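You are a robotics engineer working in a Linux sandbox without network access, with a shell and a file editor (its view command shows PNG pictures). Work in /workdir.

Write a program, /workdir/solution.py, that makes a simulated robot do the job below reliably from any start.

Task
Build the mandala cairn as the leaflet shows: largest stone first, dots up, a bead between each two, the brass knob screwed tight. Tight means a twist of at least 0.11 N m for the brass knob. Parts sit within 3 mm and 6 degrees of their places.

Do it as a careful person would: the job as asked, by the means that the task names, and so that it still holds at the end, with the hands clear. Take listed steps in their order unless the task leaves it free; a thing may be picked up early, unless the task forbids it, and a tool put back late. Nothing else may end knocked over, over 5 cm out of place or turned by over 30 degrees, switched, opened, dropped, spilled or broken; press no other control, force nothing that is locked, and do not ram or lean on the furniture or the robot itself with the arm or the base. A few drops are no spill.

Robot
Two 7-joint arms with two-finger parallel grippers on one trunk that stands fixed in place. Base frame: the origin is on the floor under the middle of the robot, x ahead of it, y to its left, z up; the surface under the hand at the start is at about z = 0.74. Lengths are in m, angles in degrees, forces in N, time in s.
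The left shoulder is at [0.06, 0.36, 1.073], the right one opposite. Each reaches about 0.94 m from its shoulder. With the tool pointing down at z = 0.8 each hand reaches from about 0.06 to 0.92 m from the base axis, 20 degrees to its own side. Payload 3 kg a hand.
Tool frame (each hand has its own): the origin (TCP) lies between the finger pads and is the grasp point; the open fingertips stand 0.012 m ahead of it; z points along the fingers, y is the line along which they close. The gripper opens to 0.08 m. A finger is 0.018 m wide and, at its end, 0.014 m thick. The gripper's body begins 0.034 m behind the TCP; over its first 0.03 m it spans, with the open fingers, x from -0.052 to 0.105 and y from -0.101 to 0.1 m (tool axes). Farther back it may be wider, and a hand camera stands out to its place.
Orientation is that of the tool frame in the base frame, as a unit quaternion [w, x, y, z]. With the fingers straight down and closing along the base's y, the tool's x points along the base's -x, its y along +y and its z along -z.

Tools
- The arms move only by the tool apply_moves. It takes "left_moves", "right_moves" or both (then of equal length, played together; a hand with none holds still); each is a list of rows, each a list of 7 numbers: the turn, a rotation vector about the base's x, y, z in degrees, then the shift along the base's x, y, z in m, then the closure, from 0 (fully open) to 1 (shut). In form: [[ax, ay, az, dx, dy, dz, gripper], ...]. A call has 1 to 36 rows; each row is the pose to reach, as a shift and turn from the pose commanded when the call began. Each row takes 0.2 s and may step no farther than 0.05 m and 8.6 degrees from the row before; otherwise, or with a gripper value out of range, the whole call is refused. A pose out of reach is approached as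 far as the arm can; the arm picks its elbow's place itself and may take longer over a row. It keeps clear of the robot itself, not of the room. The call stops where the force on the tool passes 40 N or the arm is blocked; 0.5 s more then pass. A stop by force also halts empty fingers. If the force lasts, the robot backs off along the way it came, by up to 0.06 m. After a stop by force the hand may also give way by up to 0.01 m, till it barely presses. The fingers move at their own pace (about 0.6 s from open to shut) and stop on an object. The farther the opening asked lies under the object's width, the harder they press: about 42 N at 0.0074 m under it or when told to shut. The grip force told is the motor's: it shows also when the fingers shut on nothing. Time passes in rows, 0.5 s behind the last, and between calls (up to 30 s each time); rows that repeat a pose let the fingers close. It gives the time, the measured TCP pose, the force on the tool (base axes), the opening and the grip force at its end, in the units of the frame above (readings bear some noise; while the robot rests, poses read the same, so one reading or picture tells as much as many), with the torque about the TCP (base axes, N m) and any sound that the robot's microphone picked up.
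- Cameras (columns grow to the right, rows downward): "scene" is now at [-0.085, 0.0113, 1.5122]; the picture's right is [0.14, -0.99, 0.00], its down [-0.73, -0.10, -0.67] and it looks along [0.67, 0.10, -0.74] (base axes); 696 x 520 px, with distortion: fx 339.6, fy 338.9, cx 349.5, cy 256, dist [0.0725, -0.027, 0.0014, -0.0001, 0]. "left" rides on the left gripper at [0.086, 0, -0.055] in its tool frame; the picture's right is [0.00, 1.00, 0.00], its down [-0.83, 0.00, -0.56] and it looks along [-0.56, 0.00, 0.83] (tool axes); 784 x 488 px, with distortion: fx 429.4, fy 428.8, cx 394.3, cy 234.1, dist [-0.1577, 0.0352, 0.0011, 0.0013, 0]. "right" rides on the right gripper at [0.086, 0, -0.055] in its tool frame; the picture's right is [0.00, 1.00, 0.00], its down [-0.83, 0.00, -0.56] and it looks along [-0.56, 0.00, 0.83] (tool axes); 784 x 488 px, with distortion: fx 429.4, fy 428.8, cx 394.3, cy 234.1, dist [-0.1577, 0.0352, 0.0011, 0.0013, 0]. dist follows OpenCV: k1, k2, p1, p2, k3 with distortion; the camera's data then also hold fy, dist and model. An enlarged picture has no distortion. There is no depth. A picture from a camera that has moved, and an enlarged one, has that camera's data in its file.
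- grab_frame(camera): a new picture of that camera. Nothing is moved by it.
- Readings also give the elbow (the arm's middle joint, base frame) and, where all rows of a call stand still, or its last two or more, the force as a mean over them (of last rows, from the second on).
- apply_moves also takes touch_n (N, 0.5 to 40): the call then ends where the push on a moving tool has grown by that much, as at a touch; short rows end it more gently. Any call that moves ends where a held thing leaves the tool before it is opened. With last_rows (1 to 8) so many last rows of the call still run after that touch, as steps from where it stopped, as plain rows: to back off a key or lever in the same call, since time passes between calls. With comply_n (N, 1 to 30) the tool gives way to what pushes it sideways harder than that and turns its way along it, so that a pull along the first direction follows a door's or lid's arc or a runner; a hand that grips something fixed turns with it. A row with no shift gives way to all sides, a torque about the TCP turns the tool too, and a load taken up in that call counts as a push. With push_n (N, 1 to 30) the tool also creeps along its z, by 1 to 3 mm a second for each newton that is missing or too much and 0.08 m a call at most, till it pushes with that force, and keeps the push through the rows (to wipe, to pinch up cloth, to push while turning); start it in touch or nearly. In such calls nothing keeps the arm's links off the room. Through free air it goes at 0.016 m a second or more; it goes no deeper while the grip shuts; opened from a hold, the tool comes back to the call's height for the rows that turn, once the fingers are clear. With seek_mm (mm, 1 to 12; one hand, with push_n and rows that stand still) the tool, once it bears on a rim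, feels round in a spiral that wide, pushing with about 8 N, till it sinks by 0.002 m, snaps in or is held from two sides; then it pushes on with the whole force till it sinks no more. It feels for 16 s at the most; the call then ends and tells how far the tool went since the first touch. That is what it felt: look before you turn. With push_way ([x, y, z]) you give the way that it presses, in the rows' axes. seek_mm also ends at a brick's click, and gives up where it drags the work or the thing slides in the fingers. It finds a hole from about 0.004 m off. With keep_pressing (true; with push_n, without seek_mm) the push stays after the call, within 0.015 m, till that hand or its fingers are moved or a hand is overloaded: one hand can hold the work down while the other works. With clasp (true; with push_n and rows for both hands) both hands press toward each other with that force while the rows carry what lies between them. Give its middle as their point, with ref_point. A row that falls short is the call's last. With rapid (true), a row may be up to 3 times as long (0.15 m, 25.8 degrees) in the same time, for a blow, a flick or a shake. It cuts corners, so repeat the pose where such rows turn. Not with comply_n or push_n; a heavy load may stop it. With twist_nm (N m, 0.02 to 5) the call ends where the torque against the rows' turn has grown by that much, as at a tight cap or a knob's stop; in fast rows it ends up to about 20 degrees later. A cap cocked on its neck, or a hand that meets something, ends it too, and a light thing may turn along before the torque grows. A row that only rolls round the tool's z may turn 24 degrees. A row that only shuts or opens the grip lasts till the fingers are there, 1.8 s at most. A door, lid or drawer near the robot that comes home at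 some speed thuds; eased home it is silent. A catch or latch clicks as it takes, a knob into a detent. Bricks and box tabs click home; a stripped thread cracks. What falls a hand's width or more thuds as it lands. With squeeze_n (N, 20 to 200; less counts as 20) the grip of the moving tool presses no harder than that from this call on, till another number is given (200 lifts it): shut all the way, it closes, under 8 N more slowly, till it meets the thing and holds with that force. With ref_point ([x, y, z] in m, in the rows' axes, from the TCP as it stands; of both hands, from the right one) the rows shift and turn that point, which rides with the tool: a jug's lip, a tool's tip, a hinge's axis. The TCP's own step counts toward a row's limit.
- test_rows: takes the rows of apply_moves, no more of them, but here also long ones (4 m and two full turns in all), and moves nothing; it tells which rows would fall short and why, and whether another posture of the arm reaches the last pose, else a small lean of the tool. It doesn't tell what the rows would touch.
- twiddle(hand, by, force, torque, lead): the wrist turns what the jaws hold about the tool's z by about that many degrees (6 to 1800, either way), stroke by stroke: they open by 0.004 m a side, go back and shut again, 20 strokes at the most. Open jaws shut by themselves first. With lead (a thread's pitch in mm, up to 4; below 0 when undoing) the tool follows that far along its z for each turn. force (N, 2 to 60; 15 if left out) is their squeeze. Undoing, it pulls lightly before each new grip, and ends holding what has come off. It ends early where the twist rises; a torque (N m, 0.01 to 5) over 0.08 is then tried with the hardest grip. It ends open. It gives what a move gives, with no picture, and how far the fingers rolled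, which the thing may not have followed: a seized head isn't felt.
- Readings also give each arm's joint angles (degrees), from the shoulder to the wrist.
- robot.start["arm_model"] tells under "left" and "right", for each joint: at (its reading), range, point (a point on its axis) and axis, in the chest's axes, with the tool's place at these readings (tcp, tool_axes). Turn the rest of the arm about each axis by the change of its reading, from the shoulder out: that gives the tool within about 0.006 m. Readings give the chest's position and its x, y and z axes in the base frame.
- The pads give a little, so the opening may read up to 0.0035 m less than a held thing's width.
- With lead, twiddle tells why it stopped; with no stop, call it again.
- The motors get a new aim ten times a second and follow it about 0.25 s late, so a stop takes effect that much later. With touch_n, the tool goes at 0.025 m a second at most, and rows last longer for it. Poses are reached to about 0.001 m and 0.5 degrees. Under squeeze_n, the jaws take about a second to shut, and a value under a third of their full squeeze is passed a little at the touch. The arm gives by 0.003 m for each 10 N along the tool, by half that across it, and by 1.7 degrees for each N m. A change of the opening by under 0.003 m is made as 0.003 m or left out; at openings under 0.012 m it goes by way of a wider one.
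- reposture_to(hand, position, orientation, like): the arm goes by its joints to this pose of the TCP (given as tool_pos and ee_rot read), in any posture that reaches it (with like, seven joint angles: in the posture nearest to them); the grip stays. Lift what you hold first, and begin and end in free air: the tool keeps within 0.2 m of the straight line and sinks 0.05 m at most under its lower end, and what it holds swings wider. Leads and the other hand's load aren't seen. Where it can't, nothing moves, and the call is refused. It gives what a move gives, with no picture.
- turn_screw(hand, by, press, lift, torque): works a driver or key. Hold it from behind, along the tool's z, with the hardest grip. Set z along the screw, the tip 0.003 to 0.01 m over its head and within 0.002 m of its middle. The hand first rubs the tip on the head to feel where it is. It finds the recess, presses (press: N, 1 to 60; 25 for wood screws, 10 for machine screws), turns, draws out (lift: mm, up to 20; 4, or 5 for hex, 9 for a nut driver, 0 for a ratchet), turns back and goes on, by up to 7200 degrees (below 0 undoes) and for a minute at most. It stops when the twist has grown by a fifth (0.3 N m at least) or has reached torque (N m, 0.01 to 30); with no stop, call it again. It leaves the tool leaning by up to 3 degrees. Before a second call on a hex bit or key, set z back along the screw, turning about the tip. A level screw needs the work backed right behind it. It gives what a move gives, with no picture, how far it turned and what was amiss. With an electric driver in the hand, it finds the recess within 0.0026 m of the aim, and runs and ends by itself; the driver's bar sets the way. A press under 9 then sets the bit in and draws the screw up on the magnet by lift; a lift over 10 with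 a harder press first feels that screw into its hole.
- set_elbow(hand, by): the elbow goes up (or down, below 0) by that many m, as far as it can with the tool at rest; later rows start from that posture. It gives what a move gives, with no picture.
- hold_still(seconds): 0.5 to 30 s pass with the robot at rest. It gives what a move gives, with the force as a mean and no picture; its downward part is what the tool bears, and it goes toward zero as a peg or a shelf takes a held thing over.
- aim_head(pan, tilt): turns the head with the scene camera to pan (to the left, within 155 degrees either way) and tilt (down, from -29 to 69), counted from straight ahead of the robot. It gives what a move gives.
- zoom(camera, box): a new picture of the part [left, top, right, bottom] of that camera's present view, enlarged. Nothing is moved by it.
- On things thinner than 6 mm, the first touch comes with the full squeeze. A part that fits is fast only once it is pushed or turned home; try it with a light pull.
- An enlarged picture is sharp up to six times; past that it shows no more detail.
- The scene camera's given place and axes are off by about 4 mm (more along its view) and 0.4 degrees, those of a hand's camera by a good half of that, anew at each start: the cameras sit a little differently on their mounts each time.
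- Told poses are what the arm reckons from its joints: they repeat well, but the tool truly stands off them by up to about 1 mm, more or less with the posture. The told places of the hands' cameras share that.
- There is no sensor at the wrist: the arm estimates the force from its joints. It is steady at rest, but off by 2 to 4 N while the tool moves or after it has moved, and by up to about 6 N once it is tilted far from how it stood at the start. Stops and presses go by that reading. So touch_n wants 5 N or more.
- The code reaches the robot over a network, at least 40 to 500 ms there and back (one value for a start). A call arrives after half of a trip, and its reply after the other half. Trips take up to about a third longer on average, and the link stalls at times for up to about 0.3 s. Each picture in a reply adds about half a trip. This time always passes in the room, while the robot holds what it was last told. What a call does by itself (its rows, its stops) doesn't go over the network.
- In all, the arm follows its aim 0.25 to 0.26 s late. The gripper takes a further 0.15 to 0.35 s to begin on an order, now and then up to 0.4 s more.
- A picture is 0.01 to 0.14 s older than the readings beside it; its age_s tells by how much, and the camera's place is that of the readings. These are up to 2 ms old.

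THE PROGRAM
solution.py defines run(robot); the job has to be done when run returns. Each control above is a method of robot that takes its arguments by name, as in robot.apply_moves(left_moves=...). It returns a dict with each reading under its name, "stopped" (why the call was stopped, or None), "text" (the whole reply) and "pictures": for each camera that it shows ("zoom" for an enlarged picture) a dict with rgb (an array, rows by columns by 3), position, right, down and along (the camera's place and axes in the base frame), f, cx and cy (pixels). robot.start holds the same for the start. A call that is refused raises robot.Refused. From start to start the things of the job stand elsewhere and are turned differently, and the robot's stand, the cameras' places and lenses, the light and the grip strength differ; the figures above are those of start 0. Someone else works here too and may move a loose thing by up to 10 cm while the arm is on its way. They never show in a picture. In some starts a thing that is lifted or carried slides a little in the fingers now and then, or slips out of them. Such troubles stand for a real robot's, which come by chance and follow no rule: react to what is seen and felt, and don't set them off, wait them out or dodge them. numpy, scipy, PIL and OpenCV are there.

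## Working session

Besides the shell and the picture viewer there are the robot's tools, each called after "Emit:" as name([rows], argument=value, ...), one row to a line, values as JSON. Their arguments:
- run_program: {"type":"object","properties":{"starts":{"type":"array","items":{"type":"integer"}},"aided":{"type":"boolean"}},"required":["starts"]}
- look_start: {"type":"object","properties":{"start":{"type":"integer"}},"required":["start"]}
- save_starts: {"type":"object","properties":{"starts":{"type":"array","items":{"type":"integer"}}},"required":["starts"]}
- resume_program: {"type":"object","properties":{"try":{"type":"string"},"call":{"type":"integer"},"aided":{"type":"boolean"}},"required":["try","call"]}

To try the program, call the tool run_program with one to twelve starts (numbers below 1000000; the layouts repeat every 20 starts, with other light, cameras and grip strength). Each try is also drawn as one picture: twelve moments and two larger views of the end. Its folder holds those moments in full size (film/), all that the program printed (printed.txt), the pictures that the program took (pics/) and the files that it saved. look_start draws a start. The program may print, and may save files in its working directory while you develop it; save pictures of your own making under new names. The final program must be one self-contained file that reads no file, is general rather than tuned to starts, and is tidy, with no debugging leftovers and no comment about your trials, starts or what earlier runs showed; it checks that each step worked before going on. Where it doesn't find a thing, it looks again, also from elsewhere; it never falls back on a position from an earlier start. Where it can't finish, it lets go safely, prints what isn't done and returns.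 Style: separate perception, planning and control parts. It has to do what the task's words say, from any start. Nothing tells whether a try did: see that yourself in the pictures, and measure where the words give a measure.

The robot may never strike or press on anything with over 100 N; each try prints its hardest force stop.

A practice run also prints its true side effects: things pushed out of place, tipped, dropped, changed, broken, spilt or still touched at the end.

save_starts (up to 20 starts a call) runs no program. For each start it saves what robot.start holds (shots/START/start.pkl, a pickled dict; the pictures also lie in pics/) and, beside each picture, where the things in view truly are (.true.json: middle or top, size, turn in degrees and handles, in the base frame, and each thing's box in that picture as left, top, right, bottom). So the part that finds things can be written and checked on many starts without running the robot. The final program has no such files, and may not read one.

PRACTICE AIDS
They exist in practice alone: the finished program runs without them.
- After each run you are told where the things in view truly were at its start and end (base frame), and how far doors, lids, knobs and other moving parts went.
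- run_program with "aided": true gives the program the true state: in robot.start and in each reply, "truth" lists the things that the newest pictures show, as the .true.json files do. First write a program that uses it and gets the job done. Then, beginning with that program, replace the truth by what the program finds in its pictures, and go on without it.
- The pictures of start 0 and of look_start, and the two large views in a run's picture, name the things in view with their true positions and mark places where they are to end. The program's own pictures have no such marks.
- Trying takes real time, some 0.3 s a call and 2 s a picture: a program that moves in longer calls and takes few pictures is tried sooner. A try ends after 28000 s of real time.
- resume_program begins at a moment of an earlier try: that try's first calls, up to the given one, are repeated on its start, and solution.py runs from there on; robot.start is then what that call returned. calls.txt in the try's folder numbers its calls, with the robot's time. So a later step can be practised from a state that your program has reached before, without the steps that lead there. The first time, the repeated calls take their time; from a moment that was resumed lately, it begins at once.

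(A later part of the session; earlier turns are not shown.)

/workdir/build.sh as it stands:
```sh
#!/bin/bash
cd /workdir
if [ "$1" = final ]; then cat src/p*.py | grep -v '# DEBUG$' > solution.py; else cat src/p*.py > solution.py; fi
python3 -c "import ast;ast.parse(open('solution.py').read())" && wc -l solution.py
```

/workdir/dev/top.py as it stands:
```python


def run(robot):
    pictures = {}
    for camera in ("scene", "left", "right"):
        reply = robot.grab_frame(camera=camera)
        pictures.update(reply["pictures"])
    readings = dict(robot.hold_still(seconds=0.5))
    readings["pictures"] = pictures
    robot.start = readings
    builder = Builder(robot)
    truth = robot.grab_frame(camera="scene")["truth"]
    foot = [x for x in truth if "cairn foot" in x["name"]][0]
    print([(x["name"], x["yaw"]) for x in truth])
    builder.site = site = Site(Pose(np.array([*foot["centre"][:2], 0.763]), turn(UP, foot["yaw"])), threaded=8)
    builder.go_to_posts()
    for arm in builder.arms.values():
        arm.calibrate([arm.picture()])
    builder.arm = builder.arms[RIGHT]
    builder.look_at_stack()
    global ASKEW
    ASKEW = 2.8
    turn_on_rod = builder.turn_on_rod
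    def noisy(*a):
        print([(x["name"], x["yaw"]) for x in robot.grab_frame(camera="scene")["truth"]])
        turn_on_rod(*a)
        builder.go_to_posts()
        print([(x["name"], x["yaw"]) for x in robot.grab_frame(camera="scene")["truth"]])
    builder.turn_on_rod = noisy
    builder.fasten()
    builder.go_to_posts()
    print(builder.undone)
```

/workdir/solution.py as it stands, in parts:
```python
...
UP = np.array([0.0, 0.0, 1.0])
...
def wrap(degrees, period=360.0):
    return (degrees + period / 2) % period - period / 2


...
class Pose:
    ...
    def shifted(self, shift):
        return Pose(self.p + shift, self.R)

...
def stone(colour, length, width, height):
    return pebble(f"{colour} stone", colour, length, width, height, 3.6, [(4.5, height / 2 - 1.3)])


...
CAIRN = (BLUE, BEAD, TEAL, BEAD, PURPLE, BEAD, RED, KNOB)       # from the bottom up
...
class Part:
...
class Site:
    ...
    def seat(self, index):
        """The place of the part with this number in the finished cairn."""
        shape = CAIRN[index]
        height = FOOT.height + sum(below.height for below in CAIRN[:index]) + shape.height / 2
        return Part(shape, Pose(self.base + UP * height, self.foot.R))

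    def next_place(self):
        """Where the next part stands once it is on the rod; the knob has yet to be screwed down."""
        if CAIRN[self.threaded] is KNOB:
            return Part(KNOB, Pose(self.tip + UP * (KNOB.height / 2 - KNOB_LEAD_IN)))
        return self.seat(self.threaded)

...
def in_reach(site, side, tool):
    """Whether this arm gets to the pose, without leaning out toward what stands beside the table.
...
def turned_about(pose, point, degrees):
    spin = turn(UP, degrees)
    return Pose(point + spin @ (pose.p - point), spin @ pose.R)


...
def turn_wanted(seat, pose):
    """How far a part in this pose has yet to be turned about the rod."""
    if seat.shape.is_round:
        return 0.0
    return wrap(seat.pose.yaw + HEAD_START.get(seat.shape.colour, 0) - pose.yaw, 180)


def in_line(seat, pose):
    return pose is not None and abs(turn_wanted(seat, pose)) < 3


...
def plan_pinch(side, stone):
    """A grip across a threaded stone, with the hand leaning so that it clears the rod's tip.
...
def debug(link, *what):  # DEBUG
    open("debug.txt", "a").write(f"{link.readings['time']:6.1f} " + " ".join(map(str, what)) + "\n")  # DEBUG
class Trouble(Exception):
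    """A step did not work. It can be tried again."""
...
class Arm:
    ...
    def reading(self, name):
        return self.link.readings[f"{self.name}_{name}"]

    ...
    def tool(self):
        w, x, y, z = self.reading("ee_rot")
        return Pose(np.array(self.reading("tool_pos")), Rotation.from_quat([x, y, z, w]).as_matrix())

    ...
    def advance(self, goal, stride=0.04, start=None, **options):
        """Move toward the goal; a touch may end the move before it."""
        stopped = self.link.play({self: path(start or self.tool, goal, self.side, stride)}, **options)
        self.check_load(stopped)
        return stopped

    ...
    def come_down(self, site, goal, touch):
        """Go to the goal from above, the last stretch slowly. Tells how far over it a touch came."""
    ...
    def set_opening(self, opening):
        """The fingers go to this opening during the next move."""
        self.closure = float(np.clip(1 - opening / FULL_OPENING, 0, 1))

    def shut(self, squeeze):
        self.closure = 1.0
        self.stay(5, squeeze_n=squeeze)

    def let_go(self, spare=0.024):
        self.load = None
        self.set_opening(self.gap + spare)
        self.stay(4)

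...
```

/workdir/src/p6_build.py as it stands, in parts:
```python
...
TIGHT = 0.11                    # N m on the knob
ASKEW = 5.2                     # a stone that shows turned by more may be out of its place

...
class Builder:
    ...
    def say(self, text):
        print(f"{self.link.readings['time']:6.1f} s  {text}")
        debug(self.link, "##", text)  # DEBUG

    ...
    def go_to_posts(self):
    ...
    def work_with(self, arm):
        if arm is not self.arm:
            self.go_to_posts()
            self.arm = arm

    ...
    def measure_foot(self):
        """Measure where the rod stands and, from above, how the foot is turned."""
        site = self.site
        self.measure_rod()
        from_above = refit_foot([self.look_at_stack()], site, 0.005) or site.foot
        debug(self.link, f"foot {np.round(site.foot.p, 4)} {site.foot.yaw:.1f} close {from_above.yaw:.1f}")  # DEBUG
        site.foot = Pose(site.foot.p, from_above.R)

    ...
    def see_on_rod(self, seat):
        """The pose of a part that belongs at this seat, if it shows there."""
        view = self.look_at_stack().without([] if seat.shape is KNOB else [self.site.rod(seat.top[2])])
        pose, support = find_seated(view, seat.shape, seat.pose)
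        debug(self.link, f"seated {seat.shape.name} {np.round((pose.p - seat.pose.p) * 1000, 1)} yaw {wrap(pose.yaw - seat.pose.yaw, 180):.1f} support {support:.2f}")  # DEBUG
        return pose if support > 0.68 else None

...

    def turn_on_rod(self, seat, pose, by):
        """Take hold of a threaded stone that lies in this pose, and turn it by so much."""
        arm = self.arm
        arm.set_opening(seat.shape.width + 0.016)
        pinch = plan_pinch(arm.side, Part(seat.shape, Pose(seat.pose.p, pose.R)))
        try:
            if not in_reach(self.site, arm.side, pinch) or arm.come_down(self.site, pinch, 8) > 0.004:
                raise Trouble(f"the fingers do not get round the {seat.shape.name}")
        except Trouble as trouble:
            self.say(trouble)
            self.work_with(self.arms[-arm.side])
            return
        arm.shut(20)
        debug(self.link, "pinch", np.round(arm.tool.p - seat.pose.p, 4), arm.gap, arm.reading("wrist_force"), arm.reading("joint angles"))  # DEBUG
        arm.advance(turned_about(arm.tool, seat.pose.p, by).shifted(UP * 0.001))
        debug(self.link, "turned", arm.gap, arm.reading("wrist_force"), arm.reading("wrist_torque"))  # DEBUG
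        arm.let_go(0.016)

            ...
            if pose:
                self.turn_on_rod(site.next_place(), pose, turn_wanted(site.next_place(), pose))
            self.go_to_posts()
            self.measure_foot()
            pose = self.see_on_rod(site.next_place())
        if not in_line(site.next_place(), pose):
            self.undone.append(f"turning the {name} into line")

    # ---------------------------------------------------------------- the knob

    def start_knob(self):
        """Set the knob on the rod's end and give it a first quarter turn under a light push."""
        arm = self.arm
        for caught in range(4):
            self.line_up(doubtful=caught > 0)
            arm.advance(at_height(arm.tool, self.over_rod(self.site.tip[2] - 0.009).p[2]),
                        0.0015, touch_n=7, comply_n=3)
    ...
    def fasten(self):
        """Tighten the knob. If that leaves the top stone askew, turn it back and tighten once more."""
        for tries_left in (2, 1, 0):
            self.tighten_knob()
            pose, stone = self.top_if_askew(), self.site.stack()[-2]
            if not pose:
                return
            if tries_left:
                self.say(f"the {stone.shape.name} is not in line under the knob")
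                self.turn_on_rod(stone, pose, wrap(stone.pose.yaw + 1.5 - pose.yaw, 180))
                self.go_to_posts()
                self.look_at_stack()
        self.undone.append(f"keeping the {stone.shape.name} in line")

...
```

Emit:
resume_program(try="036_start3000", call=210, aided=true)

```text
start 3000: the program ran to its end; ended at 628 s after 20 calls; force stops 0; side effects: none; picture: runs/046_start3000/film.png
truly, at the start (base frame, m): drilled blue stone middle [0.544, 0.307, 0.759], turned 136.0 degrees; wooden bead middle [0.653, 0.299, 0.756], turned -90.0 degrees; drilled teal stone middle [0.643, -0.171, 0.758], turned 10.0 degrees; wooden bead middle [0.633, -0.079, 0.756], turned -136.0 degrees; drilled purple stone middle [0.643, 0.389, 0.758], turned 5.0 degrees; wooden bead middle [0.543, 0.389, 0.756], turned -90.0 degrees; drilled red stone middle [0.553, -0.081, 0.757], turned -10.0 degrees; brass knob middle [0.543, -0.171, 0.762], turned -90.0 degrees; cairn foot middle [0.613, 0.109, 0.827], turned -90.0 degrees; cairn work board middle [0.593, 0.109, 0.744], turned -90.0 degrees
truly, at the end (base frame, m): drilled blue stone middle [0.613, 0.109, 0.787], turned 90.0 degrees; wooden bead middle [0.613, 0.109, 0.869], turned -119.0 degrees; drilled teal stone middle [0.613, 0.109, 0.82], turned 91.0 degrees; wooden bead middle [0.612, 0.109, 0.837], turned -114.0 degrees; drilled purple stone middle [0.613, 0.109, 0.853], turned -89.0 degrees; drilled red stone middle [0.613, 0.109, 0.884], turned 94.0 degrees; brass knob middle [0.613, 0.109, 0.905], turned -77.0 degrees; cairn foot middle [0.613, 0.109, 0.827], turned -90.0 degrees; cairn work board middle [0.593, 0.109, 0.744], turned -90.0 degrees
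[('drilled blue stone', 90.0), ('wooden bead', -119.0), ('drilled teal stone', 91.0), ('wooden bead', -114.0), ('drilled purple stone', -89.0), ('drilled red stone', 94.0), ('brass knob', -74.0), ('cairn foot', -90.0), ('cairn work board', -90.0)]
[]
```

```bash
cd /workdir; for r in 045_start3007 046_start3000; do echo == $r; grep -v " joints " runs/$r/debug.txt | cut -c1-240; done
```

```text
== 045_start3007
 565.6 twiddle 720 0.06 the twist at the wrist rose to the torque asked for | time: 565.6 fingers rolled: 0.0 strokes: 2 stopped: the twist at the wrist rose to the torque asked for [0.6629 0.0091 0.9129]
 579.0 twiddle 60 0.154 the twist at the wrist rose to the torque asked for | time: 579.0 fingers rolled: 1.0 strokes: 2 stopped: the twist at the wrist rose to the torque asked for [0.6629 0.0093 0.9093]
 591.5 twiddle 30 0.22 the twist at the wrist rose to the torque asked for | time: 591.5 fingers rolled: 2.0 strokes: 2 stopped: the twist at the wrist rose to the torque asked for [0.6629 0.0093 0.9092]
 593.9 seated brass knob [0.4 1.2 0. ] yaw 0.0 support 0.93
 593.9 top yaw -5.6 support 0.97 foot -90.0
 593.9 ## the red stone is not in line under the knob
 608.5 pinch [-0.0008 -0.0079  0.0063] 0.0342 [-1.2, 1.4, 1.9] [4.8, 39.4, 18.6, 103.5, 89.6, 49.9, 40.5]
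 610.3 turned 0.0342 [-1.3, -0.1, -2.4] [-0.33, 0.06, 0.06]
 638.5 twiddle 720 0.06 the twist at the wrist rose to the torque asked for | time: 638.5 fingers rolled: 0.0 strokes: 2 stopped: the twist at the wrist rose to the torque asked for [0.6627 0.0082 0.9137]
 651.9 twiddle 60 0.154 the twist at the wrist rose to the torque asked for | time: 651.9 fingers rolled: 1.0 strokes: 2 stopped: the twist at the wrist rose to the torque asked for [0.6628 0.0089 0.9092]
 664.4 twiddle 30 0.22 the twist at the wrist rose to the torque asked for | time: 664.4 fingers rolled: 2.0 strokes: 2 stopped: the twist at the wrist rose to the torque asked for [0.6627 0.0087 0.9092]
 666.7 seated brass knob [0.4 1.1 0.5] yaw -0.0 support 0.97
 666.7 top yaw 0.1 support 0.97 foot -90.0
== 046_start3000
 594.8 twiddle 720 0.06 the twist at the wrist rose to the torque asked for | time: 594.8 fingers rolled: 0.0 strokes: 2 stopped: the twist at the wrist rose to the torque asked for [0.6133 0.1091 0.9131]
 608.8 twiddle 60 0.154 the twist at the wrist rose to the torque asked for | time: 608.8 fingers rolled: 0.0 strokes: 2 stopped: the twist at the wrist rose to the torque asked for [0.6132 0.1091 0.909 ]
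 621.4 twiddle 30 0.22 the twist at the wrist rose to the torque asked for | time: 621.4 fingers rolled: 0.0 strokes: 2 stopped: the twist at the wrist rose to the torque asked for [0.613  0.1093 0.9091]
 624.1 seated brass knob [ 0.2  1.2 -0.8] yaw -0.0 support 0.98
 624.1 top yaw 2.1 support 0.98 foot -90.0
```

```bash
cd /workdir; python3 - <<'E'
B='src/p6_build.py'
s=open(B).read()
a=s.index('    def turn_on_rod(self'); b=s.index('    # ---------------------------------------------------------------- the knob')
s=s[:a]+'''    def pinch(self, stone):
        """Take hold of a threaded stone."""
        arm = self.arm
        arm.set_opening(stone.shape.width + 0.016)
        goal = plan_pinch(arm.side, stone)
        if not in_reach(self.site, arm.side, goal) or arm.come_down(self.site, goal, 8) > 0.004:
            raise Trouble(f"the {arm.name} fingers do not get round the {stone.shape.name}")
        arm.shut(20)
        debug(self.link, "pinch", np.round(arm.tool.p - stone.pose.p, 4), arm.gap, arm.reading("wrist_force"), arm.reading("joint angles"))  # DEBUG

    def turn_on_rod(self, seat, pose, by):
        """Turn a threaded stone that lies in this pose, with whichever hand gets round it."""
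        at_work = self.arm
        for arm in (at_work, self.arms[-at_work.side]):
            self.work_with(arm)
            try:
                self.pinch(Part(seat.shape, Pose(seat.pose.p, pose.R)))
            except Trouble as trouble:
                self.say(trouble)
                continue
            arm.advance(turned_about(arm.tool, seat.pose.p, by).shifted(UP * 0.001))
            debug(self.link, "turned", arm.gap, arm.reading("wrist_force"), arm.reading("wrist_torque"))  # DEBUG
            arm.let_go(0.016)
            break
        self.go_to_posts()
        self.arm = at_work

    def square_up(self, pose):
        """See to it that the newest stone, last seen in this pose, lies in line with the foot."""
        site, name = self.site, CAIRN[self.site.threaded].name
        for _ in range(3):
            if in_line(site.next_place(), pose):
                return
            self.say(f"the {name} does not show in line with the foot")
            if pose:
                self.turn_on_rod(site.next_place(), pose, turn_wanted(site.next_place(), pose))
            self.measure_foot()
            pose = self.see_on_rod(site.next_place())
        if not in_line(site.next_place(), pose):
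            self.undone.append(f"turning the {name} into line")

'''+s[b:]
s=s.replace('''                self.turn_on_rod(stone, pose, wrap(stone.pose.yaw + 1.5 - pose.yaw, 180))
                self.go_to_posts()
''','''                self.turn_on_rod(stone, pose, wrap(stone.pose.yaw - pose.yaw, 180))
''')
s=s.replace("ASKEW = 5.2 ","ASKEW = 4.5 ")
open(B,'w').write(s)
E
./build.sh; sed 's/ASKEW = 2.8/ASKEW = 1.6/' dev/top.py >> solution.py; grep -n "def fasten" -A16 solution.py
```

```text
1618 solution.py
1578:    def fasten(self):
1579-        """Tighten the knob. If that leaves the top stone askew, turn it back and tighten once more."""
1580-        for tries_left in (2, 1, 0):
1581-            self.tighten_knob()
1582-            pose, stone = self.top_if_askew(), self.site.stack()[-2]
1583-            if not pose:
1584-                return
1585-            if tries_left:
1586-                self.say(f"the {stone.shape.name} is not in line under the knob")
1587-                self.turn_on_rod(stone, pose, wrap(stone.pose.yaw - pose.yaw, 180))
1588-                self.look_at_stack()
1589-        self.undone.append(f"keeping the {stone.shape.name} in line")
1590-
1591-    def build(self):
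1592-        self.get_bearings()
1593-        while self.site.threaded < len(CAIRN):
1594-            self.add_part()
```

Emit:
resume_program(try="036_start3000", call=210, aided=true)

```text
start 3000: the program ran to its end; ended at 705 s after 45 calls; force stops 0; side effects: none; picture: runs/047_start3000/film.png
truly, at the start (base frame, m): drilled blue stone middle [0.544, 0.307, 0.759], turned 136.0 degrees; wooden bead middle [0.653, 0.299, 0.756], turned -90.0 degrees; drilled teal stone middle [0.643, -0.171, 0.758], turned 10.0 degrees; wooden bead middle [0.633, -0.079, 0.756], turned -136.0 degrees; drilled purple stone middle [0.643, 0.389, 0.758], turned 5.0 degrees; wooden bead middle [0.543, 0.389, 0.756], turned -90.0 degrees; drilled red stone middle [0.553, -0.081, 0.757], turned -10.0 degrees; brass knob middle [0.543, -0.171, 0.762], turned -90.0 degrees; cairn foot middle [0.613, 0.109, 0.827], turned -90.0 degrees; cairn work board middle [0.593, 0.109, 0.744], turned -90.0 degrees
truly, at the end (base frame, m): drilled blue stone middle [0.613, 0.109, 0.787], turned 90.0 degrees; wooden bead middle [0.613, 0.109, 0.869], turned -121.0 degrees; drilled teal stone middle [0.613, 0.108, 0.82], turned 90.0 degrees; wooden bead middle [0.612, 0.109, 0.837], turned -115.0 degrees; drilled purple stone middle [0.613, 0.109, 0.853], turned -90.0 degrees; drilled red stone middle [0.613, 0.109, 0.884], turned 92.0 degrees; brass knob middle [0.613, 0.109, 0.905], turned -78.0 degrees; cairn foot middle [0.613, 0.109, 0.827], turned -90.0 degrees; cairn work board middle [0.593, 0.109, 0.744], turned -90.0 degrees
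[('drilled blue stone', 90.0), ('wooden bead', -119.0), ('drilled teal stone', 91.0), ('wooden bead', -114.0), ('drilled purple stone', -89.0), ('drilled red stone', 94.0), ('brass knob', -74.0), ('cairn foot', -90.0), ('cairn work board', -90.0)]
 624.2 s  the red stone is not in line under the knob
[('drilled blue stone', 90.0), ('wooden bead', -120.0), ('drilled teal stone', 91.0), ('wooden bead', -114.0), ('drilled purple stone', -89.0), ('drilled red stone', 93.0), ('brass knob', -77.0), ('cairn foot', -90.0), ('cairn work board', -90.0), ('cairn leaflet', -85.0)]
[('drilled blue stone', 90.0), ('wooden bead', -121.0), ('drilled teal stone', 90.0), ('wooden bead', -115.0), ('drilled purple stone', -90.0), ('drilled red stone', 92.0), ('brass knob', -79.0), ('cairn foot', -90.0), ('cairn work board', -90.0)]
[]
```

```bash
cd /workdir; rm -rf keep/src_v5b; cp -r src keep/src_v5b; ./build.sh; cat dev/stress.py >> solution.py
```

```text
1618 solution.py
```

Emit:
run_program(starts=[13,36,15,7,9], aided=true)

```text
start 13: the program ran to its end; ended at 833 s after 624 calls; force stops 0; side effects: none; picture: runs/048_start13/film.png
truly, at the start (base frame, m): drilled blue stone middle [0.522, 0.194, 0.759], turned 25.0 degrees; wooden bead middle [0.61, 0.209, 0.756], turned 92.0 degrees; drilled teal stone middle [0.593, -0.271, 0.758], turned 10.0 degrees; wooden bead middle [0.603, -0.181, 0.756], turned -90.0 degrees; drilled purple stone middle [0.593, 0.289, 0.758], turned 5.0 degrees; wooden bead middle [0.493, 0.289, 0.756], turned -90.0 degrees; drilled red stone middle [0.503, -0.181, 0.757], turned -10.0 degrees; brass knob middle [0.501, -0.259, 0.762], turned -17.0 degrees; cairn foot middle [0.563, 0.009, 0.827], turned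 -90.0 degrees; cairn work board middle [0.543, 0.009, 0.744], turned -90.0 degrees; cairn leaflet middle [0.853, -0.072, 0.873], turned -102.0 degrees
truly, at the end (base frame, m): drilled blue stone middle [0.563, 0.01, 0.787], turned -89.0 degrees; wooden bead middle [0.563, 0.009, 0.837], turned 119.0 degrees; drilled teal stone middle [0.563, 0.01, 0.82], turned 91.0 degrees; drilled purple stone middle [0.563, 0.01, 0.853], turned -88.0 degrees; wooden bead middle [0.563, 0.009, 0.869], turned 8.0 degrees; drilled red stone middle [0.564, 0.009, 0.884], turned 95.0 degrees; brass knob middle [0.563, 0.009, 0.913], turned 49.0 degrees; cairn foot middle [0.563, 0.009, 0.827], turned -90.0 degrees; cairn work board middle [0.543, 0.009, 0.744], turned -90.0 degrees
  12.1 s  SPOIL flip
  16.5 s  the blue stone has to be laid right first
  68.3 s  the blue stone shows no dots
  80.4 s  the blue stone has to be laid right first
 172.2 s  the blue stone is on the rod
 198.3 s  SPOIL bead beside the foot
 207.2 s  dropped on purpose
 214.4 s  the bead is not on the rod
 256.1 s  the bead is on the rod
 298.1 s  the teal stone is on the rod
 323.6 s  SPOIL bead beside the foot
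 329.6 s  dropped on purpose
 337.0 s  the bead is not on the rod
 349.2 s  the bead has to be laid right first
 431.0 s  the bead is on the rod
 474.4 s  the purple stone is on the rod
 478.9 s  no bead is to be seen where a hand can take it
 492.4 s  the bead has to be laid right first
 566.5 s  SPOIL bead beside the foot
 576.2 s  dropped on purpose
 583.9 s  the bead is not on the rod
 627.0 s  the bead is on the rod
 668.4 s  the red stone is on the rod
 668.4 s  SPOIL flip
 673.6 s  the brass knob has to be laid right first
 716.7 s  no brass knob is to be seen where a hand can take it
 721.0 s  the brass knob has to be laid right first
 828.5 s  the brass knob is on the rod
 828.5 s  giving up: enough; not done: tightening the knob

start 36: the program ran to its end; ended at 3584 s after 1459 calls; force stops 0; side effects: none; picture: runs/048_start36/film.png
truly, at the start (base frame, m): drilled blue stone middle [0.403, 0.199, 0.759], turned -15.0 degrees; wooden bead middle [0.493, 0.214, 0.756], turned 153.0 degrees; drilled teal stone middle [0.493, -0.271, 0.758], turned 10.0 degrees; wooden bead middle [0.503, -0.181, 0.756], turned -90.0 degrees; drilled purple stone middle [0.508, 0.302, 0.758], turned -162.0 degrees; wooden bead middle [0.393, 0.289, 0.756], turned -90.0 degrees; drilled red stone middle [0.403, -0.181, 0.757], turned -10.0 degrees; brass knob middle [0.398, -0.291, 0.762], turned 12.0 degrees; cairn leaflet middle [0.728, -0.04, 0.873], turned -93.0 degrees; cairn foot middle [0.463, 0.009, 0.827], turned -90.0 degrees; cairn work board middle [0.443, 0.009, 0.744], turned -90.0 degrees
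truly, at the end (base frame, m): drilled blue stone middle [0.463, 0.009, 0.787], turned -90.0 degrees; wooden bead middle [0.463, 0.009, 0.837], turned -24.0 degrees; drilled teal stone middle [0.463, 0.01, 0.82], turned -89.0 degrees; drilled purple stone middle [0.463, 0.009, 0.853], turned 93.0 degrees; drilled red stone middle [0.403, -0.181, 0.757], turned -10.0 degrees; brass knob middle [0.398, -0.291, 0.762], turned 12.0 degrees; cairn foot middle [0.463, 0.009, 0.827], turned -90.0 degrees; cairn work board middle [0.443, 0.009, 0.744], turned -90.0 degrees
  48.7 s  MISTURN -12
  67.2 s  the blue stone does not show in line with the foot
 103.8 s  the blue stone is on the rod
 133.8 s  SPOIL bead beside the foot
 142.2 s  dropped on purpose
 151.6 s  the bead is not on the rod
 179.8 s  the bead does not lie as it was seen
 236.2 s  the bead is on the rod
 236.2 s  SPOIL flip
 241.6 s  the teal stone has to be laid right first
 320.7 s  the teal stone shows no dots
 333.4 s  the teal stone has to be laid right first
 420.0 s  MISTURN 12
 436.8 s  the teal stone does not show in line with the foot
 484.4 s  the teal stone is on the rod
 512.9 s  SPOIL bead beside the foot
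 520.9 s  dropped on purpose
 530.3 s  the bead is not on the rod
 562.8 s  the bead has to be laid right first
 668.9 s  the bead is on the rod
 720.9 s  the purple stone is on the rod
 726.5 s  no bead is to be seen where a hand can take it
1019.3 s  no bead is to be seen where a hand can take it
1315.5 s  no bead is to be seen where a hand can take it
1616.6 s  no bead is to be seen where a hand can take it
1894.5 s  no bead is to be seen where a hand can take it
BLOCKED stopped in row 4 (right hand): the arm was blocked; the commanded pose is now the measured one
1924.2 s  the right hand did not get to [ 0.434 -0.379  0.956]: stopped in row 4 (right hand): the arm was blocked; the commanded pose is now the measured one
BLOCKED stopped in row 3 (right hand): the arm was blocked (forearm on something outside); the commanded pose is now the measured one
2179.3 s  no bead is to be seen where a hand can take it
2492.8 s  no bead is to be seen where a hand can take it
2763.2 s  no bead is to be seen where a hand can take it
3028.0 s  no bead is to be seen where a hand can take it
3303.7 s  no bead is to be seen where a hand can take it
3563.5 s  no bead is to be seen where a hand can take it
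3563.5 s  giving up: the bead could not be put on the rod; not done: adding the bead, adding the red stone, adding the brass knob, tightening the knob

start 15: the program ran to its end; ended at 828 s after 653 calls; force stops 0; side effects: none; picture: runs/048_start15/film.png
truly, at the start (base frame, m): drilled blue stone middle [0.653, 0.099, 0.759], turned -15.0 degrees; wooden bead middle [0.739, 0.091, 0.756], turned 140.0 degrees; drilled teal stone middle [0.743, -0.371, 0.758], turned 10.0 degrees; wooden bead middle [0.753, -0.281, 0.756], turned -90.0 degrees; drilled purple stone middle [0.743, 0.189, 0.758], turned 5.0 degrees; wooden bead middle [0.643, 0.189, 0.756], turned -90.0 degrees; drilled red stone middle [0.643, -0.287, 0.757], turned -82.0 degrees; brass knob middle [0.643, -0.371, 0.762], turned -90.0 degrees; cairn foot middle [0.713, -0.091, 0.827], turned -90.0 degrees; cairn work board middle [0.693, -0.091, 0.744], turned -90.0 degrees
truly, at the end (base frame, m): drilled blue stone middle [0.712, -0.091, 0.787], turned -90.0 degrees; wooden bead middle [0.712, -0.091, 0.837], turned 48.0 degrees; drilled teal stone middle [0.712, -0.091, 0.82], turned 92.0 degrees; drilled purple stone middle [0.712, -0.091, 0.853], turned -86.0 degrees; wooden bead middle [0.712, -0.091, 0.869], turned -111.0 degrees; drilled red stone middle [0.712, -0.091, 0.884], turned -85.0 degrees; brass knob middle [0.713, -0.091, 0.913], turned 5.0 degrees; cairn foot middle [0.713, -0.091, 0.827], turned -90.0 degrees; cairn work board middle [0.693, -0.091, 0.744], turned -90.0 degrees
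  50.1 s  MISTURN -7
  65.2 s  the blue stone does not show in line with the foot
  99.6 s  the blue stone is on the rod
 128.9 s  SPOIL bead beside the foot
 135.9 s  dropped on purpose
 148.8 s  the bead is not on the rod
 189.1 s  the bead is on the rod
 215.9 s  MISTURN 7
 231.0 s  the teal stone does not show in line with the foot
 270.4 s  the teal stone is on the rod
 274.6 s  the bead has to be laid right first
 337.3 s  SPOIL bead beside the foot
 343.2 s  dropped on purpose
 355.9 s  the bead is not on the rod
 407.4 s  the bead is on the rod
 454.1 s  the purple stone is on the rod
 483.1 s  SPOIL bead beside the foot
 488.9 s  dropped on purpose
 502.5 s  the bead is not on the rod
 513.1 s  the bead has to be laid right first
 593.7 s  the bead is on the rod
 618.7 s  MISTURN -12
 631.7 s  the red stone does not show in line with the foot
 669.2 s  the red stone is on the rod
 669.2 s  SPOIL flip
 673.6 s  the brass knob has to be laid right first
 713.4 s  no brass knob is to be seen where a hand can take it
 717.1 s  the brass knob has to be laid right first
 823.8 s  the brass knob is on the rod
 823.8 s  giving up: enough; not done: tightening the knob

start 7: the program ran to its end; ended at 868 s after 640 calls; force stops 0; side effects: none; picture: runs/048_start7/film.png
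truly, at the start (base frame, m): drilled blue stone middle [0.588, 0.213, 0.759], turned -97.0 degrees; wooden bead middle [0.684, 0.2, 0.756], turned -55.0 degrees; drilled teal stone middle [0.682, -0.256, 0.758], turned -69.0 degrees; wooden bead middle [0.703, -0.181, 0.756], turned -90.0 degrees; drilled purple stone middle [0.693, 0.289, 0.758], turned 5.0 degrees; wooden bead middle [0.593, 0.289, 0.756], turned -90.0 degrees; drilled red stone middle [0.603, -0.181, 0.757], turned -10.0 degrees; brass knob middle [0.593, -0.271, 0.762], turned -90.0 degrees; cairn foot middle [0.663, 0.009, 0.827], turned -90.0 degrees; cairn work board middle [0.643, 0.009, 0.744], turned -90.0 degrees
truly, at the end (base frame, m): drilled blue stone middle [0.662, 0.009, 0.787], turned -90.0 degrees; wooden bead middle [0.662, 0.009, 0.869], turned 117.0 degrees; drilled teal stone middle [0.662, 0.009, 0.82], turned -90.0 degrees; drilled purple stone middle [0.662, 0.009, 0.853], turned -88.0 degrees; wooden bead middle [0.662, 0.009, 0.837], turned -80.0 degrees; drilled red stone middle [0.662, 0.009, 0.884], turned 90.0 degrees; brass knob middle [0.662, 0.009, 0.913], turned 103.0 degrees; cairn foot middle [0.662, 0.009, 0.827], turned -90.0 degrees; cairn work board middle [0.643, 0.009, 0.744], turned -90.0 degrees
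  42.1 s  MISTURN 7
  57.8 s  the blue stone does not show in line with the foot
  92.0 s  the blue stone is on the rod
 119.7 s  SPOIL bead beside the foot
 127.1 s  dropped on purpose
 134.9 s  the bead is not on the rod
 179.1 s  the bead is on the rod
 204.6 s  MISTURN -12
 219.5 s  the teal stone does not show in line with the foot
 262.4 s  the teal stone is on the rod
 289.0 s  SPOIL bead beside the foot
 295.1 s  dropped on purpose
 303.1 s  the bead is not on the rod
 313.7 s  the bead has to be laid right first
 398.6 s  the bead is on the rod
 398.6 s  SPOIL flip
 403.2 s  the purple stone has to be laid right first
 459.5 s  the purple stone shows no dots
 471.0 s  the purple stone has to be laid right first
 553.6 s  MISTURN 7
 569.6 s  the purple stone does not show in line with the foot
 609.4 s  the purple stone is on the rod
 614.0 s  the bead has to be laid right first
 675.4 s  SPOIL bead beside the foot
 681.5 s  dropped on purpose
 689.1 s  the bead is not on the rod
 733.0 s  the bead is on the rod
 774.3 s  the red stone is on the rod
 774.3 s  SPOIL flip
 779.0 s  the brass knob has to be laid right first
 862.1 s  the brass knob is on the rod
 862.1 s  giving up: enough; not done: tightening the knob

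start 9: the program ran to its end; ended at 1346 s after 768 calls; force stops 0; side effects: none; picture: runs/048_start9/film.png
truly, at the start (base frame, m): drilled blue stone middle [0.603, 0.199, 0.759], turned -15.0 degrees; wooden bead middle [0.703, 0.199, 0.756], turned -90.0 degrees; drilled teal stone middle [0.693, -0.271, 0.758], turned 10.0 degrees; wooden bead middle [0.712, -0.195, 0.756], turned 52.0 degrees; drilled purple stone middle [0.693, 0.289, 0.758], turned 5.0 degrees; wooden bead middle [0.593, 0.289, 0.756], turned -90.0 degrees; drilled red stone middle [0.603, -0.181, 0.757], turned -10.0 degrees; brass knob middle [0.583, -0.289, 0.762], turned 69.0 degrees; cairn foot middle [0.663, 0.009, 0.827], turned -90.0 degrees; cairn work board middle [0.643, 0.009, 0.744], turned -90.0 degrees
truly, at the end (base frame, m): drilled blue stone middle [0.666, 0.012, 0.787], turned -88.0 degrees; drilled teal stone middle [0.666, 0.012, 0.82], turned -86.0 degrees; wooden bead middle [0.666, 0.011, 0.869], turned 129.0 degrees; drilled purple stone middle [0.666, 0.011, 0.853], turned -88.0 degrees; wooden bead middle [0.666, 0.011, 0.837], turned -20.0 degrees; drilled red stone middle [0.665, 0.011, 0.884], turned 97.0 degrees; brass knob middle [0.666, 0.011, 0.913], turned -37.0 degrees; cairn foot middle [0.666, 0.011, 0.827], turned -88.0 degrees; cairn work board middle [0.643, 0.009, 0.744], turned -90.0 degrees
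  53.6 s  MISTURN 12
  73.9 s  the blue stone does not show in line with the foot
 111.6 s  the blue stone is on the rod
 144.8 s  SPOIL bead beside the foot
 153.9 s  dropped on purpose
 164.8 s  the bead is not on the rod
 179.3 s  the bead has to be laid right first
 294.1 s  the bead is on the rod
 329.2 s  MISTURN -12
 332.8 s  the teal stone slipped out of the fingers
 346.3 s  the teal stone is not on the rod
 360.4 s  the teal stone has to be laid right first
 485.1 s  the teal stone is on the rod
 519.2 s  SPOIL bead beside the foot
 526.8 s  dropped on purpose
 538.3 s  the bead is not on the rod
 552.7 s  the bead has to be laid right first
 563.7 s  the fingers met something over the bead
 579.5 s  the bead has to be laid right first
 589.5 s  the fingers met something over the bead
 606.4 s  the bead has to be laid right first
 616.9 s  the fingers met something over the bead
 632.7 s  the bead has to be laid right first
 722.3 s  the bead is on the rod
 756.9 s  MISTURN -7
 777.6 s  the purple stone does not show in line with the foot
 828.7 s  the purple stone is on the rod
 862.0 s  SPOIL bead beside the foot
 870.7 s  dropped on purpose
 881.6 s  the bead is not on the rod
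 895.8 s  the bead has to be laid right first
 923.3 s  the bead slipped out of the fingers
 939.1 s  the bead is not on the rod
1001.9 s  the bead is on the rod
1036.6 s  MISTURN -12
1057.7 s  the red stone does not show in line with the foot
1110.0 s  the red stone is on the rod
1110.0 s  SPOIL flip
1116.0 s  the brass knob has to be laid right first
1138.5 s  the brass knob slipped out of the fingers
1144.3 s  no brass knob is to be seen where a hand can take it
1152.4 s  the brass knob has to be laid right first
1177.0 s  the brass knob slipped out of the fingers
1189.1 s  the brass knob is not on the rod
1202.5 s  the brass knob has to be laid right first
1339.9 s  the brass knob is on the rod
1339.9 s  giving up: enough; not done: tightening the knob
```

```bash
cd /workdir; grep -v " joints " runs/048_start36/debug.txt | cut -c1-260 | awk '$1>130 && $1<1025' | grep -v "held\| in \[\|foot support\| rod \[" | head -90
```

```text
 133.8 ## SPOIL bead beside the foot
 140.0 heard: thud
 142.2 ## dropped on purpose
 142.2 heard: thud
 144.8 seated bead [-1.5 -0.2 -3. ] yaw -0.0 support 0.60
 151.6 seated bead [ 0.8  0.8 -1.8] yaw 0.0 support 0.55
 151.6 ## the bead is not on the rod
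 155.5 ELBOW OUT left apply_moves 0.053 [25.6, -34.1, -4.2, 162.2, -2.7, 51.8, -0.4] [0.3689, 0.2369, 1.0014]
 157.1 ELBOW OUT left apply_moves 0.056 [15.3, -49.4, -5.0, 168.5, -4.1, 60.8, 14.3] [0.3327, 0.3085, 1.0187]
 157.1 suspects 0.89 left [0.494 0.214 0.756] 0.20 left [0.492 0.212 0.76 ] 0.07 left [0.414 0.082 0.76 ] 1.02 right [ 0.503 -0.18   0.756] 0.19 right [ 0.498 -0.18   0.76 ] -0.01 right [0.659 0.023 0.76 ]
 161.0 ELBOW OUT left apply_moves 0.056 [15.3, -49.3, -5.0, 168.5, -4.2, 60.8, 14.3] [0.3331, 0.3086, 1.0188]
 163.8 ELBOW OUT left apply_moves 0.056 [15.2, -49.3, -5.0, 168.5, -4.2, 60.8, 14.2] [0.3332, 0.3088, 1.0187]
 163.8 examined [ 0.503 -0.18   0.756] [ 0.503  -0.1798  0.7565] tilt 2 way 18
 163.8 take bead [ 0.503 -0.18   0.756] 4 with right yaw 60 lean 0 opening 0.046 width 0.022 room 0.027
 167.7 ELBOW OUT left apply_moves 0.056 [15.2, -49.3, -5.0, 168.5, -4.2, 60.8, 14.2] [0.3335, 0.3089, 1.0187]
 169.6 ELBOW OUT left apply_moves 0.056 [15.2, -49.3, -5.0, 168.5, -4.2, 60.8, 14.2] [0.3331, 0.3087, 1.0189]
 170.8 ELBOW OUT left apply_moves 0.056 [15.2, -49.3, -5.0, 168.5, -4.2, 60.8, 14.2] [0.3333, 0.3088, 1.0188]
 172.8 ELBOW OUT left apply_moves 0.056 [15.2, -49.3, -5.0, 168.5, -4.2, 60.8, 14.2] [0.3334, 0.3088, 1.0188]
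 175.9 ELBOW OUT left apply_moves 0.056 [15.2, -49.3, -5.0, 168.5, -4.2, 60.8, 14.2] [0.3332, 0.3088, 1.0188]
 178.1 ELBOW OUT left apply_moves 0.056 [15.2, -49.3, -5.0, 168.5, -4.2, 60.8, 14.2] [0.3333, 0.3089, 1.0188]
 179.8 ELBOW OUT left apply_moves 0.056 [15.2, -49.3, -5.0, 168.5, -4.2, 60.8, 14.2] [0.3333, 0.3089, 1.0188]
 179.8 ## the bead does not lie as it was seen
 182.0 ELBOW OUT left apply_moves 0.056 [15.2, -49.3, -5.0, 168.5, -4.2, 60.8, 14.2] [0.3334, 0.3088, 1.0187]
 183.6 ELBOW OUT left apply_moves 0.056 [15.2, -49.3, -5.0, 168.5, -4.2, 60.8, 14.2] [0.3333, 0.3087, 1.0187]
 185.2 ELBOW OUT left apply_moves 0.056 [15.2, -49.3, -5.0, 168.5, -4.2, 60.8, 14.2] [0.3333, 0.3086, 1.0188]
 185.2 suspects 0.92 left [0.494 0.214 0.756] 0.20 left [0.491 0.214 0.76 ] 0.44 left [0.692 0.451 0.76 ] 0.94 right [ 0.567 -0.245  0.756] 0.25 right [ 0.564 -0.244  0.76 ] -0.01 right [0.656 0.02  0.76 ]
 188.5 ELBOW OUT left apply_moves 0.056 [15.2, -49.4, -5.0, 168.5, -4.2, 60.8, 14.2] [0.3328, 0.3087, 1.0188]
 189.7 ELBOW OUT left apply_moves 0.056 [15.2, -49.4, -5.0, 168.5, -4.2, 60.8, 14.2] [0.333, 0.3088, 1.0188]
 191.8 ELBOW OUT left apply_moves 0.056 [15.2, -49.3, -5.0, 168.5, -4.2, 60.8, 14.2] [0.3331, 0.3087, 1.0187]
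 191.8 examined [ 0.567 -0.245  0.756] [ 0.5677 -0.2449  0.7558] tilt 2 way 15
 191.8 take bead [ 0.568 -0.245  0.756] 1 with right yaw -15 lean 0 opening 0.046 width 0.022 room 0.008
 195.1 ELBOW OUT left apply_moves 0.056 [15.2, -49.4, -5.0, 168.5, -4.2, 60.8, 14.2] [0.3329, 0.3087, 1.0188]
 196.7 ELBOW OUT left apply_moves 0.056 [15.2, -49.3, -5.0, 168.5, -4.2, 60.8, 14.2] [0.3328, 0.3086, 1.0188]
 198.1 ELBOW OUT left apply_moves 0.056 [15.2, -49.4, -5.0, 168.5, -4.2, 60.8, 14.2] [0.3329, 0.3089, 1.0187]
 200.2 ELBOW OUT left apply_moves 0.056 [15.2, -49.3, -5.0, 168.5, -4.2, 60.8, 14.2] [0.3331, 0.3087, 1.0188]
 202.5 ELBOW OUT left apply_moves 0.056 [15.2, -49.3, -5.0, 168.5, -4.2, 60.8, 14.2] [0.3329, 0.3087, 1.0187]
 204.1 ELBOW OUT left apply_moves 0.056 [15.2, -49.3, -5.0, 168.5, -4.2, 60.8, 14.2] [0.333, 0.3087, 1.0187]
 205.7 ELBOW OUT left apply_moves 0.056 [15.2, -49.3, -5.0, 168.5, -4.2, 60.8, 14.2] [0.333, 0.3089, 1.0187]
 206.9 ELBOW OUT left apply_moves 0.056 [15.2, -49.4, -5.0, 168.5, -4.2, 60.8, 14.2] [0.3329, 0.3088, 1.0187]
 208.5 ELBOW OUT left apply_moves 0.056 [15.2, -49.4, -5.0, 168.5, -4.2, 60.8, 14.2] [0.3328, 0.3088, 1.0188]
 210.2 ELBOW OUT left apply_moves 0.056 [15.2, -49.3, -5.0, 168.5, -4.2, 60.8, 14.2] [0.333, 0.3087, 1.0187]
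 212.4 ELBOW OUT left apply_moves 0.056 [15.2, -49.4, -5.0, 168.5, -4.2, 60.8, 14.2] [0.333, 0.3087, 1.0187]
 214.6 ELBOW OUT left apply_moves 0.056 [15.2, -49.3, -5.0, 168.5, -4.2, 60.8, 14.2] [0.333, 0.3087, 1.0187]
 216.2 ELBOW OUT left apply_moves 0.056 [15.2, -49.3, -5.0, 168.5, -4.2, 60.8, 14.2] [0.3333, 0.3086, 1.0186]
 217.4 ELBOW OUT left apply_moves 0.056 [15.2, -49.3, -5.0, 168.5, -4.2, 60.8, 14.2] [0.333, 0.3087, 1.0187]
 219.2 ELBOW OUT left apply_moves 0.056 [15.2, -49.3, -5.0, 168.5, -4.2, 60.8, 14.2] [0.3329, 0.3089, 1.0187]
 220.9 ELBOW OUT left apply_moves 0.056 [15.2, -49.4, -5.0, 168.5, -4.2, 60.8, 14.2] [0.3329, 0.3089, 1.0187]
 222.5 ELBOW OUT left apply_moves 0.056 [15.2, -49.4, -5.0, 168.5, -4.2, 60.8, 14.2] [0.333, 0.3087, 1.0188]
 223.7 ELBOW OUT left apply_moves 0.056 [15.2, -49.3, -5.0, 168.5, -4.2, 60.8, 14.2] [0.333, 0.3086, 1.0187]
 226.5 ELBOW OUT left apply_moves 0.056 [15.2, -49.3, -5.0, 168.5, -4.2, 60.8, 14.2] [0.333, 0.3087, 1.0187]
 230.5 ELBOW OUT left apply_moves 0.056 [15.2, -49.3, -5.0, 168.5, -4.2, 60.8, 14.2] [0.333, 0.3087, 1.0187]
 233.4 ELBOW OUT left apply_moves 0.056 [15.2, -49.3, -5.0, 168.5, -4.2, 60.8, 14.2] [0.333, 0.3087, 1.0187]
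 235.0 ELBOW OUT left apply_moves 0.056 [15.2, -49.3, -5.0, 168.5, -4.2, 60.8, 14.2] [0.333, 0.3087, 1.0187]
 236.2 ELBOW OUT left apply_moves 0.056 [15.2, -49.4, -5.0, 168.5, -4.2, 60.8, 14.2] [0.333, 0.3089, 1.0187]
 236.2 seated bead [ 0.7 -0.8  2.4] yaw -0.0 support 0.88
 236.2 ## the bead is on the rod
 236.2 ## SPOIL flip
 238.3 ELBOW OUT left apply_moves 0.056 [15.2, -49.3, -5.0, 168.5, -4.1, 60.8, 14.2] [0.3332, 0.3088, 1.0186]
 240.0 ELBOW OUT left apply_moves 0.056 [15.2, -49.3, -5.0, 168.5, -4.1, 60.8, 14.2] [0.3333, 0.3087, 1.0186]
 241.6 ELBOW OUT left apply_moves 0.056 [15.2, -49.3, -4.9, 168.5, -4.1, 60.8, 14.2] [0.3331, 0.3087, 1.0187]
 241.6 ## the teal stone has to be laid right first
 244.1 ELBOW OUT left apply_moves 0.056 [15.2, -49.4, -5.0, 168.5, -4.1, 60.8, 14.2] [0.333, 0.3087, 1.0187]
 245.7 ELBOW OUT left apply_moves 0.056 [15.2, -49.4, -5.0, 168.5, -4.1, 60.8, 14.2] [0.333, 0.3087, 1.0187]
 247.3 ELBOW OUT left apply_moves 0.056 [15.2, -49.4, -4.9, 168.5, -4.1, 60.8, 14.2] [0.333, 0.3087, 1.0187]
 247.3 ELBOW OUT right apply_moves 0.059 [25.3, -29.3, -17.4, 159.5, 4.2, 46.5, -81.2] [0.4136, -0.2795, 0.9974]
 248.9 ELBOW OUT left apply_moves 0.056 [15.2, -49.4, -4.9, 168.5, -4.2, 60.8, 14.2] [0.333, 0.3088, 1.0187]
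 248.9 ELBOW OUT right apply_moves 0.054 [34.1, -20.4, -27.1, 150.7, 6.9, 52.8, -112.9] [0.4397, -0.2761, 0.9911]
 250.6 ELBOW OUT left apply_moves 0.056 [15.2, -49.3, -4.9, 168.5, -4.1, 60.8, 14.2] [0.3329, 0.3088, 1.0188]
 252.2 ELBOW OUT left apply_moves 0.056 [15.2, -49.4, -4.9, 168.5, -4.2, 60.8, 14.2] [0.3329, 0.3087, 1.0188]
 253.6 ELBOW OUT left apply_moves 0.056 [15.2, -49.4, -5.0, 168.5, -4.1, 60.8, 14.2] [0.333, 0.3089, 1.0187]
 255.2 ELBOW OUT left apply_moves 0.056 [15.2, -49.4, -4.9, 168.5, -4.1, 60.8, 14.2] [0.3327, 0.3088, 1.0188]
 256.4 ELBOW OUT left apply_moves 0.056 [15.2, -49.3, -4.9, 168.5, -4.1, 60.8, 14.2] [0.3329, 0.3087, 1.0188]
 258.9 ELBOW OUT left apply_moves 0.056 [15.2, -49.4, -4.9, 168.5, -4.1, 60.8, 14.2] [0.3329, 0.3088, 1.0187]
 261.1 ELBOW OUT left apply_moves 0.056 [15.2, -49.3, -4.9, 168.5, -4.1, 60.8, 14.2] [0.333, 0.3087, 1.0187]
 262.7 ELBOW OUT left apply_moves 0.056 [15.2, -49.3, -4.9, 168.5, -4.1, 60.8, 14.2] [0.333, 0.3087, 1.0187]
 264.3 ELBOW OUT left apply_moves 0.056 [15.2, -49.3, -4.9, 168.5, -4.1, 60.8, 14.2] [0.3332, 0.3087, 1.0186]
 265.5 ELBOW OUT left apply_moves 0.056 [15.2, -49.3, -4.9, 168.5, -4.1, 60.8, 14.2] [0.333, 0.3087, 1.0187]
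 267.1 ELBOW OUT left apply_moves 0.056 [15.2, -49.3, -4.9, 168.5, -4.1, 60.8, 14.2] [0.3331, 0.3087, 1.0187]
 268.7 ELBOW OUT left apply_moves 0.056 [15.2, -49.3, -4.9, 168.5, -4.1, 60.8, 14.2] [0.3331, 0.3087, 1.0187]
 270.3 ELBOW OUT left apply_moves 0.056 [15.2, -49.3, -4.9, 168.5, -4.1, 60.8, 14.2] [0.333, 0.3086, 1.0187]
 271.9 ELBOW OUT left apply_moves 0.056 [15.2, -49.3, -4.9, 168.5, -4.1, 60.8, 14.2] [0.333, 0.3087, 1.0187]
 273.5 ELBOW OUT left apply_moves 0.056 [15.2, -49.3, -4.9, 168.5, -4.1, 60.8, 14.2] [0.333, 0.3087, 1.0187]
 275.1 ELBOW OUT left apply_moves 0.056 [15.2, -49.3, -4.9, 168.5, -4.1, 60.8, 14.2] [0.333, 0.3087, 1.0187]
 276.8 ELBOW OUT left apply_moves 0.056 [15.2, -49.3, -4.9, 168.5, -4.1, 60.8, 14.2] [0.333, 0.3087, 1.0187]
 278.5 ELBOW OUT left apply_moves 0.056 [15.2, -49.3, -4.9, 168.5, -4.1, 60.8, 14.2] [0.333, 0.3087, 1.0187]
 279.7 ELBOW OUT left apply_moves 0.056 [15.2, -49.3, -4.9, 168.5, -4.1, 60.8, 14.2] [0.3329, 0.3086, 1.0188]
 281.3 ELBOW OUT left apply_moves 0.056 [15.2, -49.3, -4.9, 168.5, -4.1, 60.8, 14.2] [0.3331, 0.3088, 1.0187]
 282.9 ELBOW OUT left apply_moves 0.056 [15.2, -49.3, -4.9, 168.5, -4.1, 60.8, 14.2] [0.3329, 0.3088, 1.0187]
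 284.6 ELBOW OUT left apply_moves 0.056 [15.2, -49.3, -4.9, 168.5, -4.1, 60.8, 14.1] [0.333, 0.3087, 1.0187]
 286.1 ELBOW OUT left apply_moves 0.056 [15.2, -49.3, -4.9, 168.5, -4.1, 60.8, 14.2] [0.333, 0.3087, 1.0187]
```

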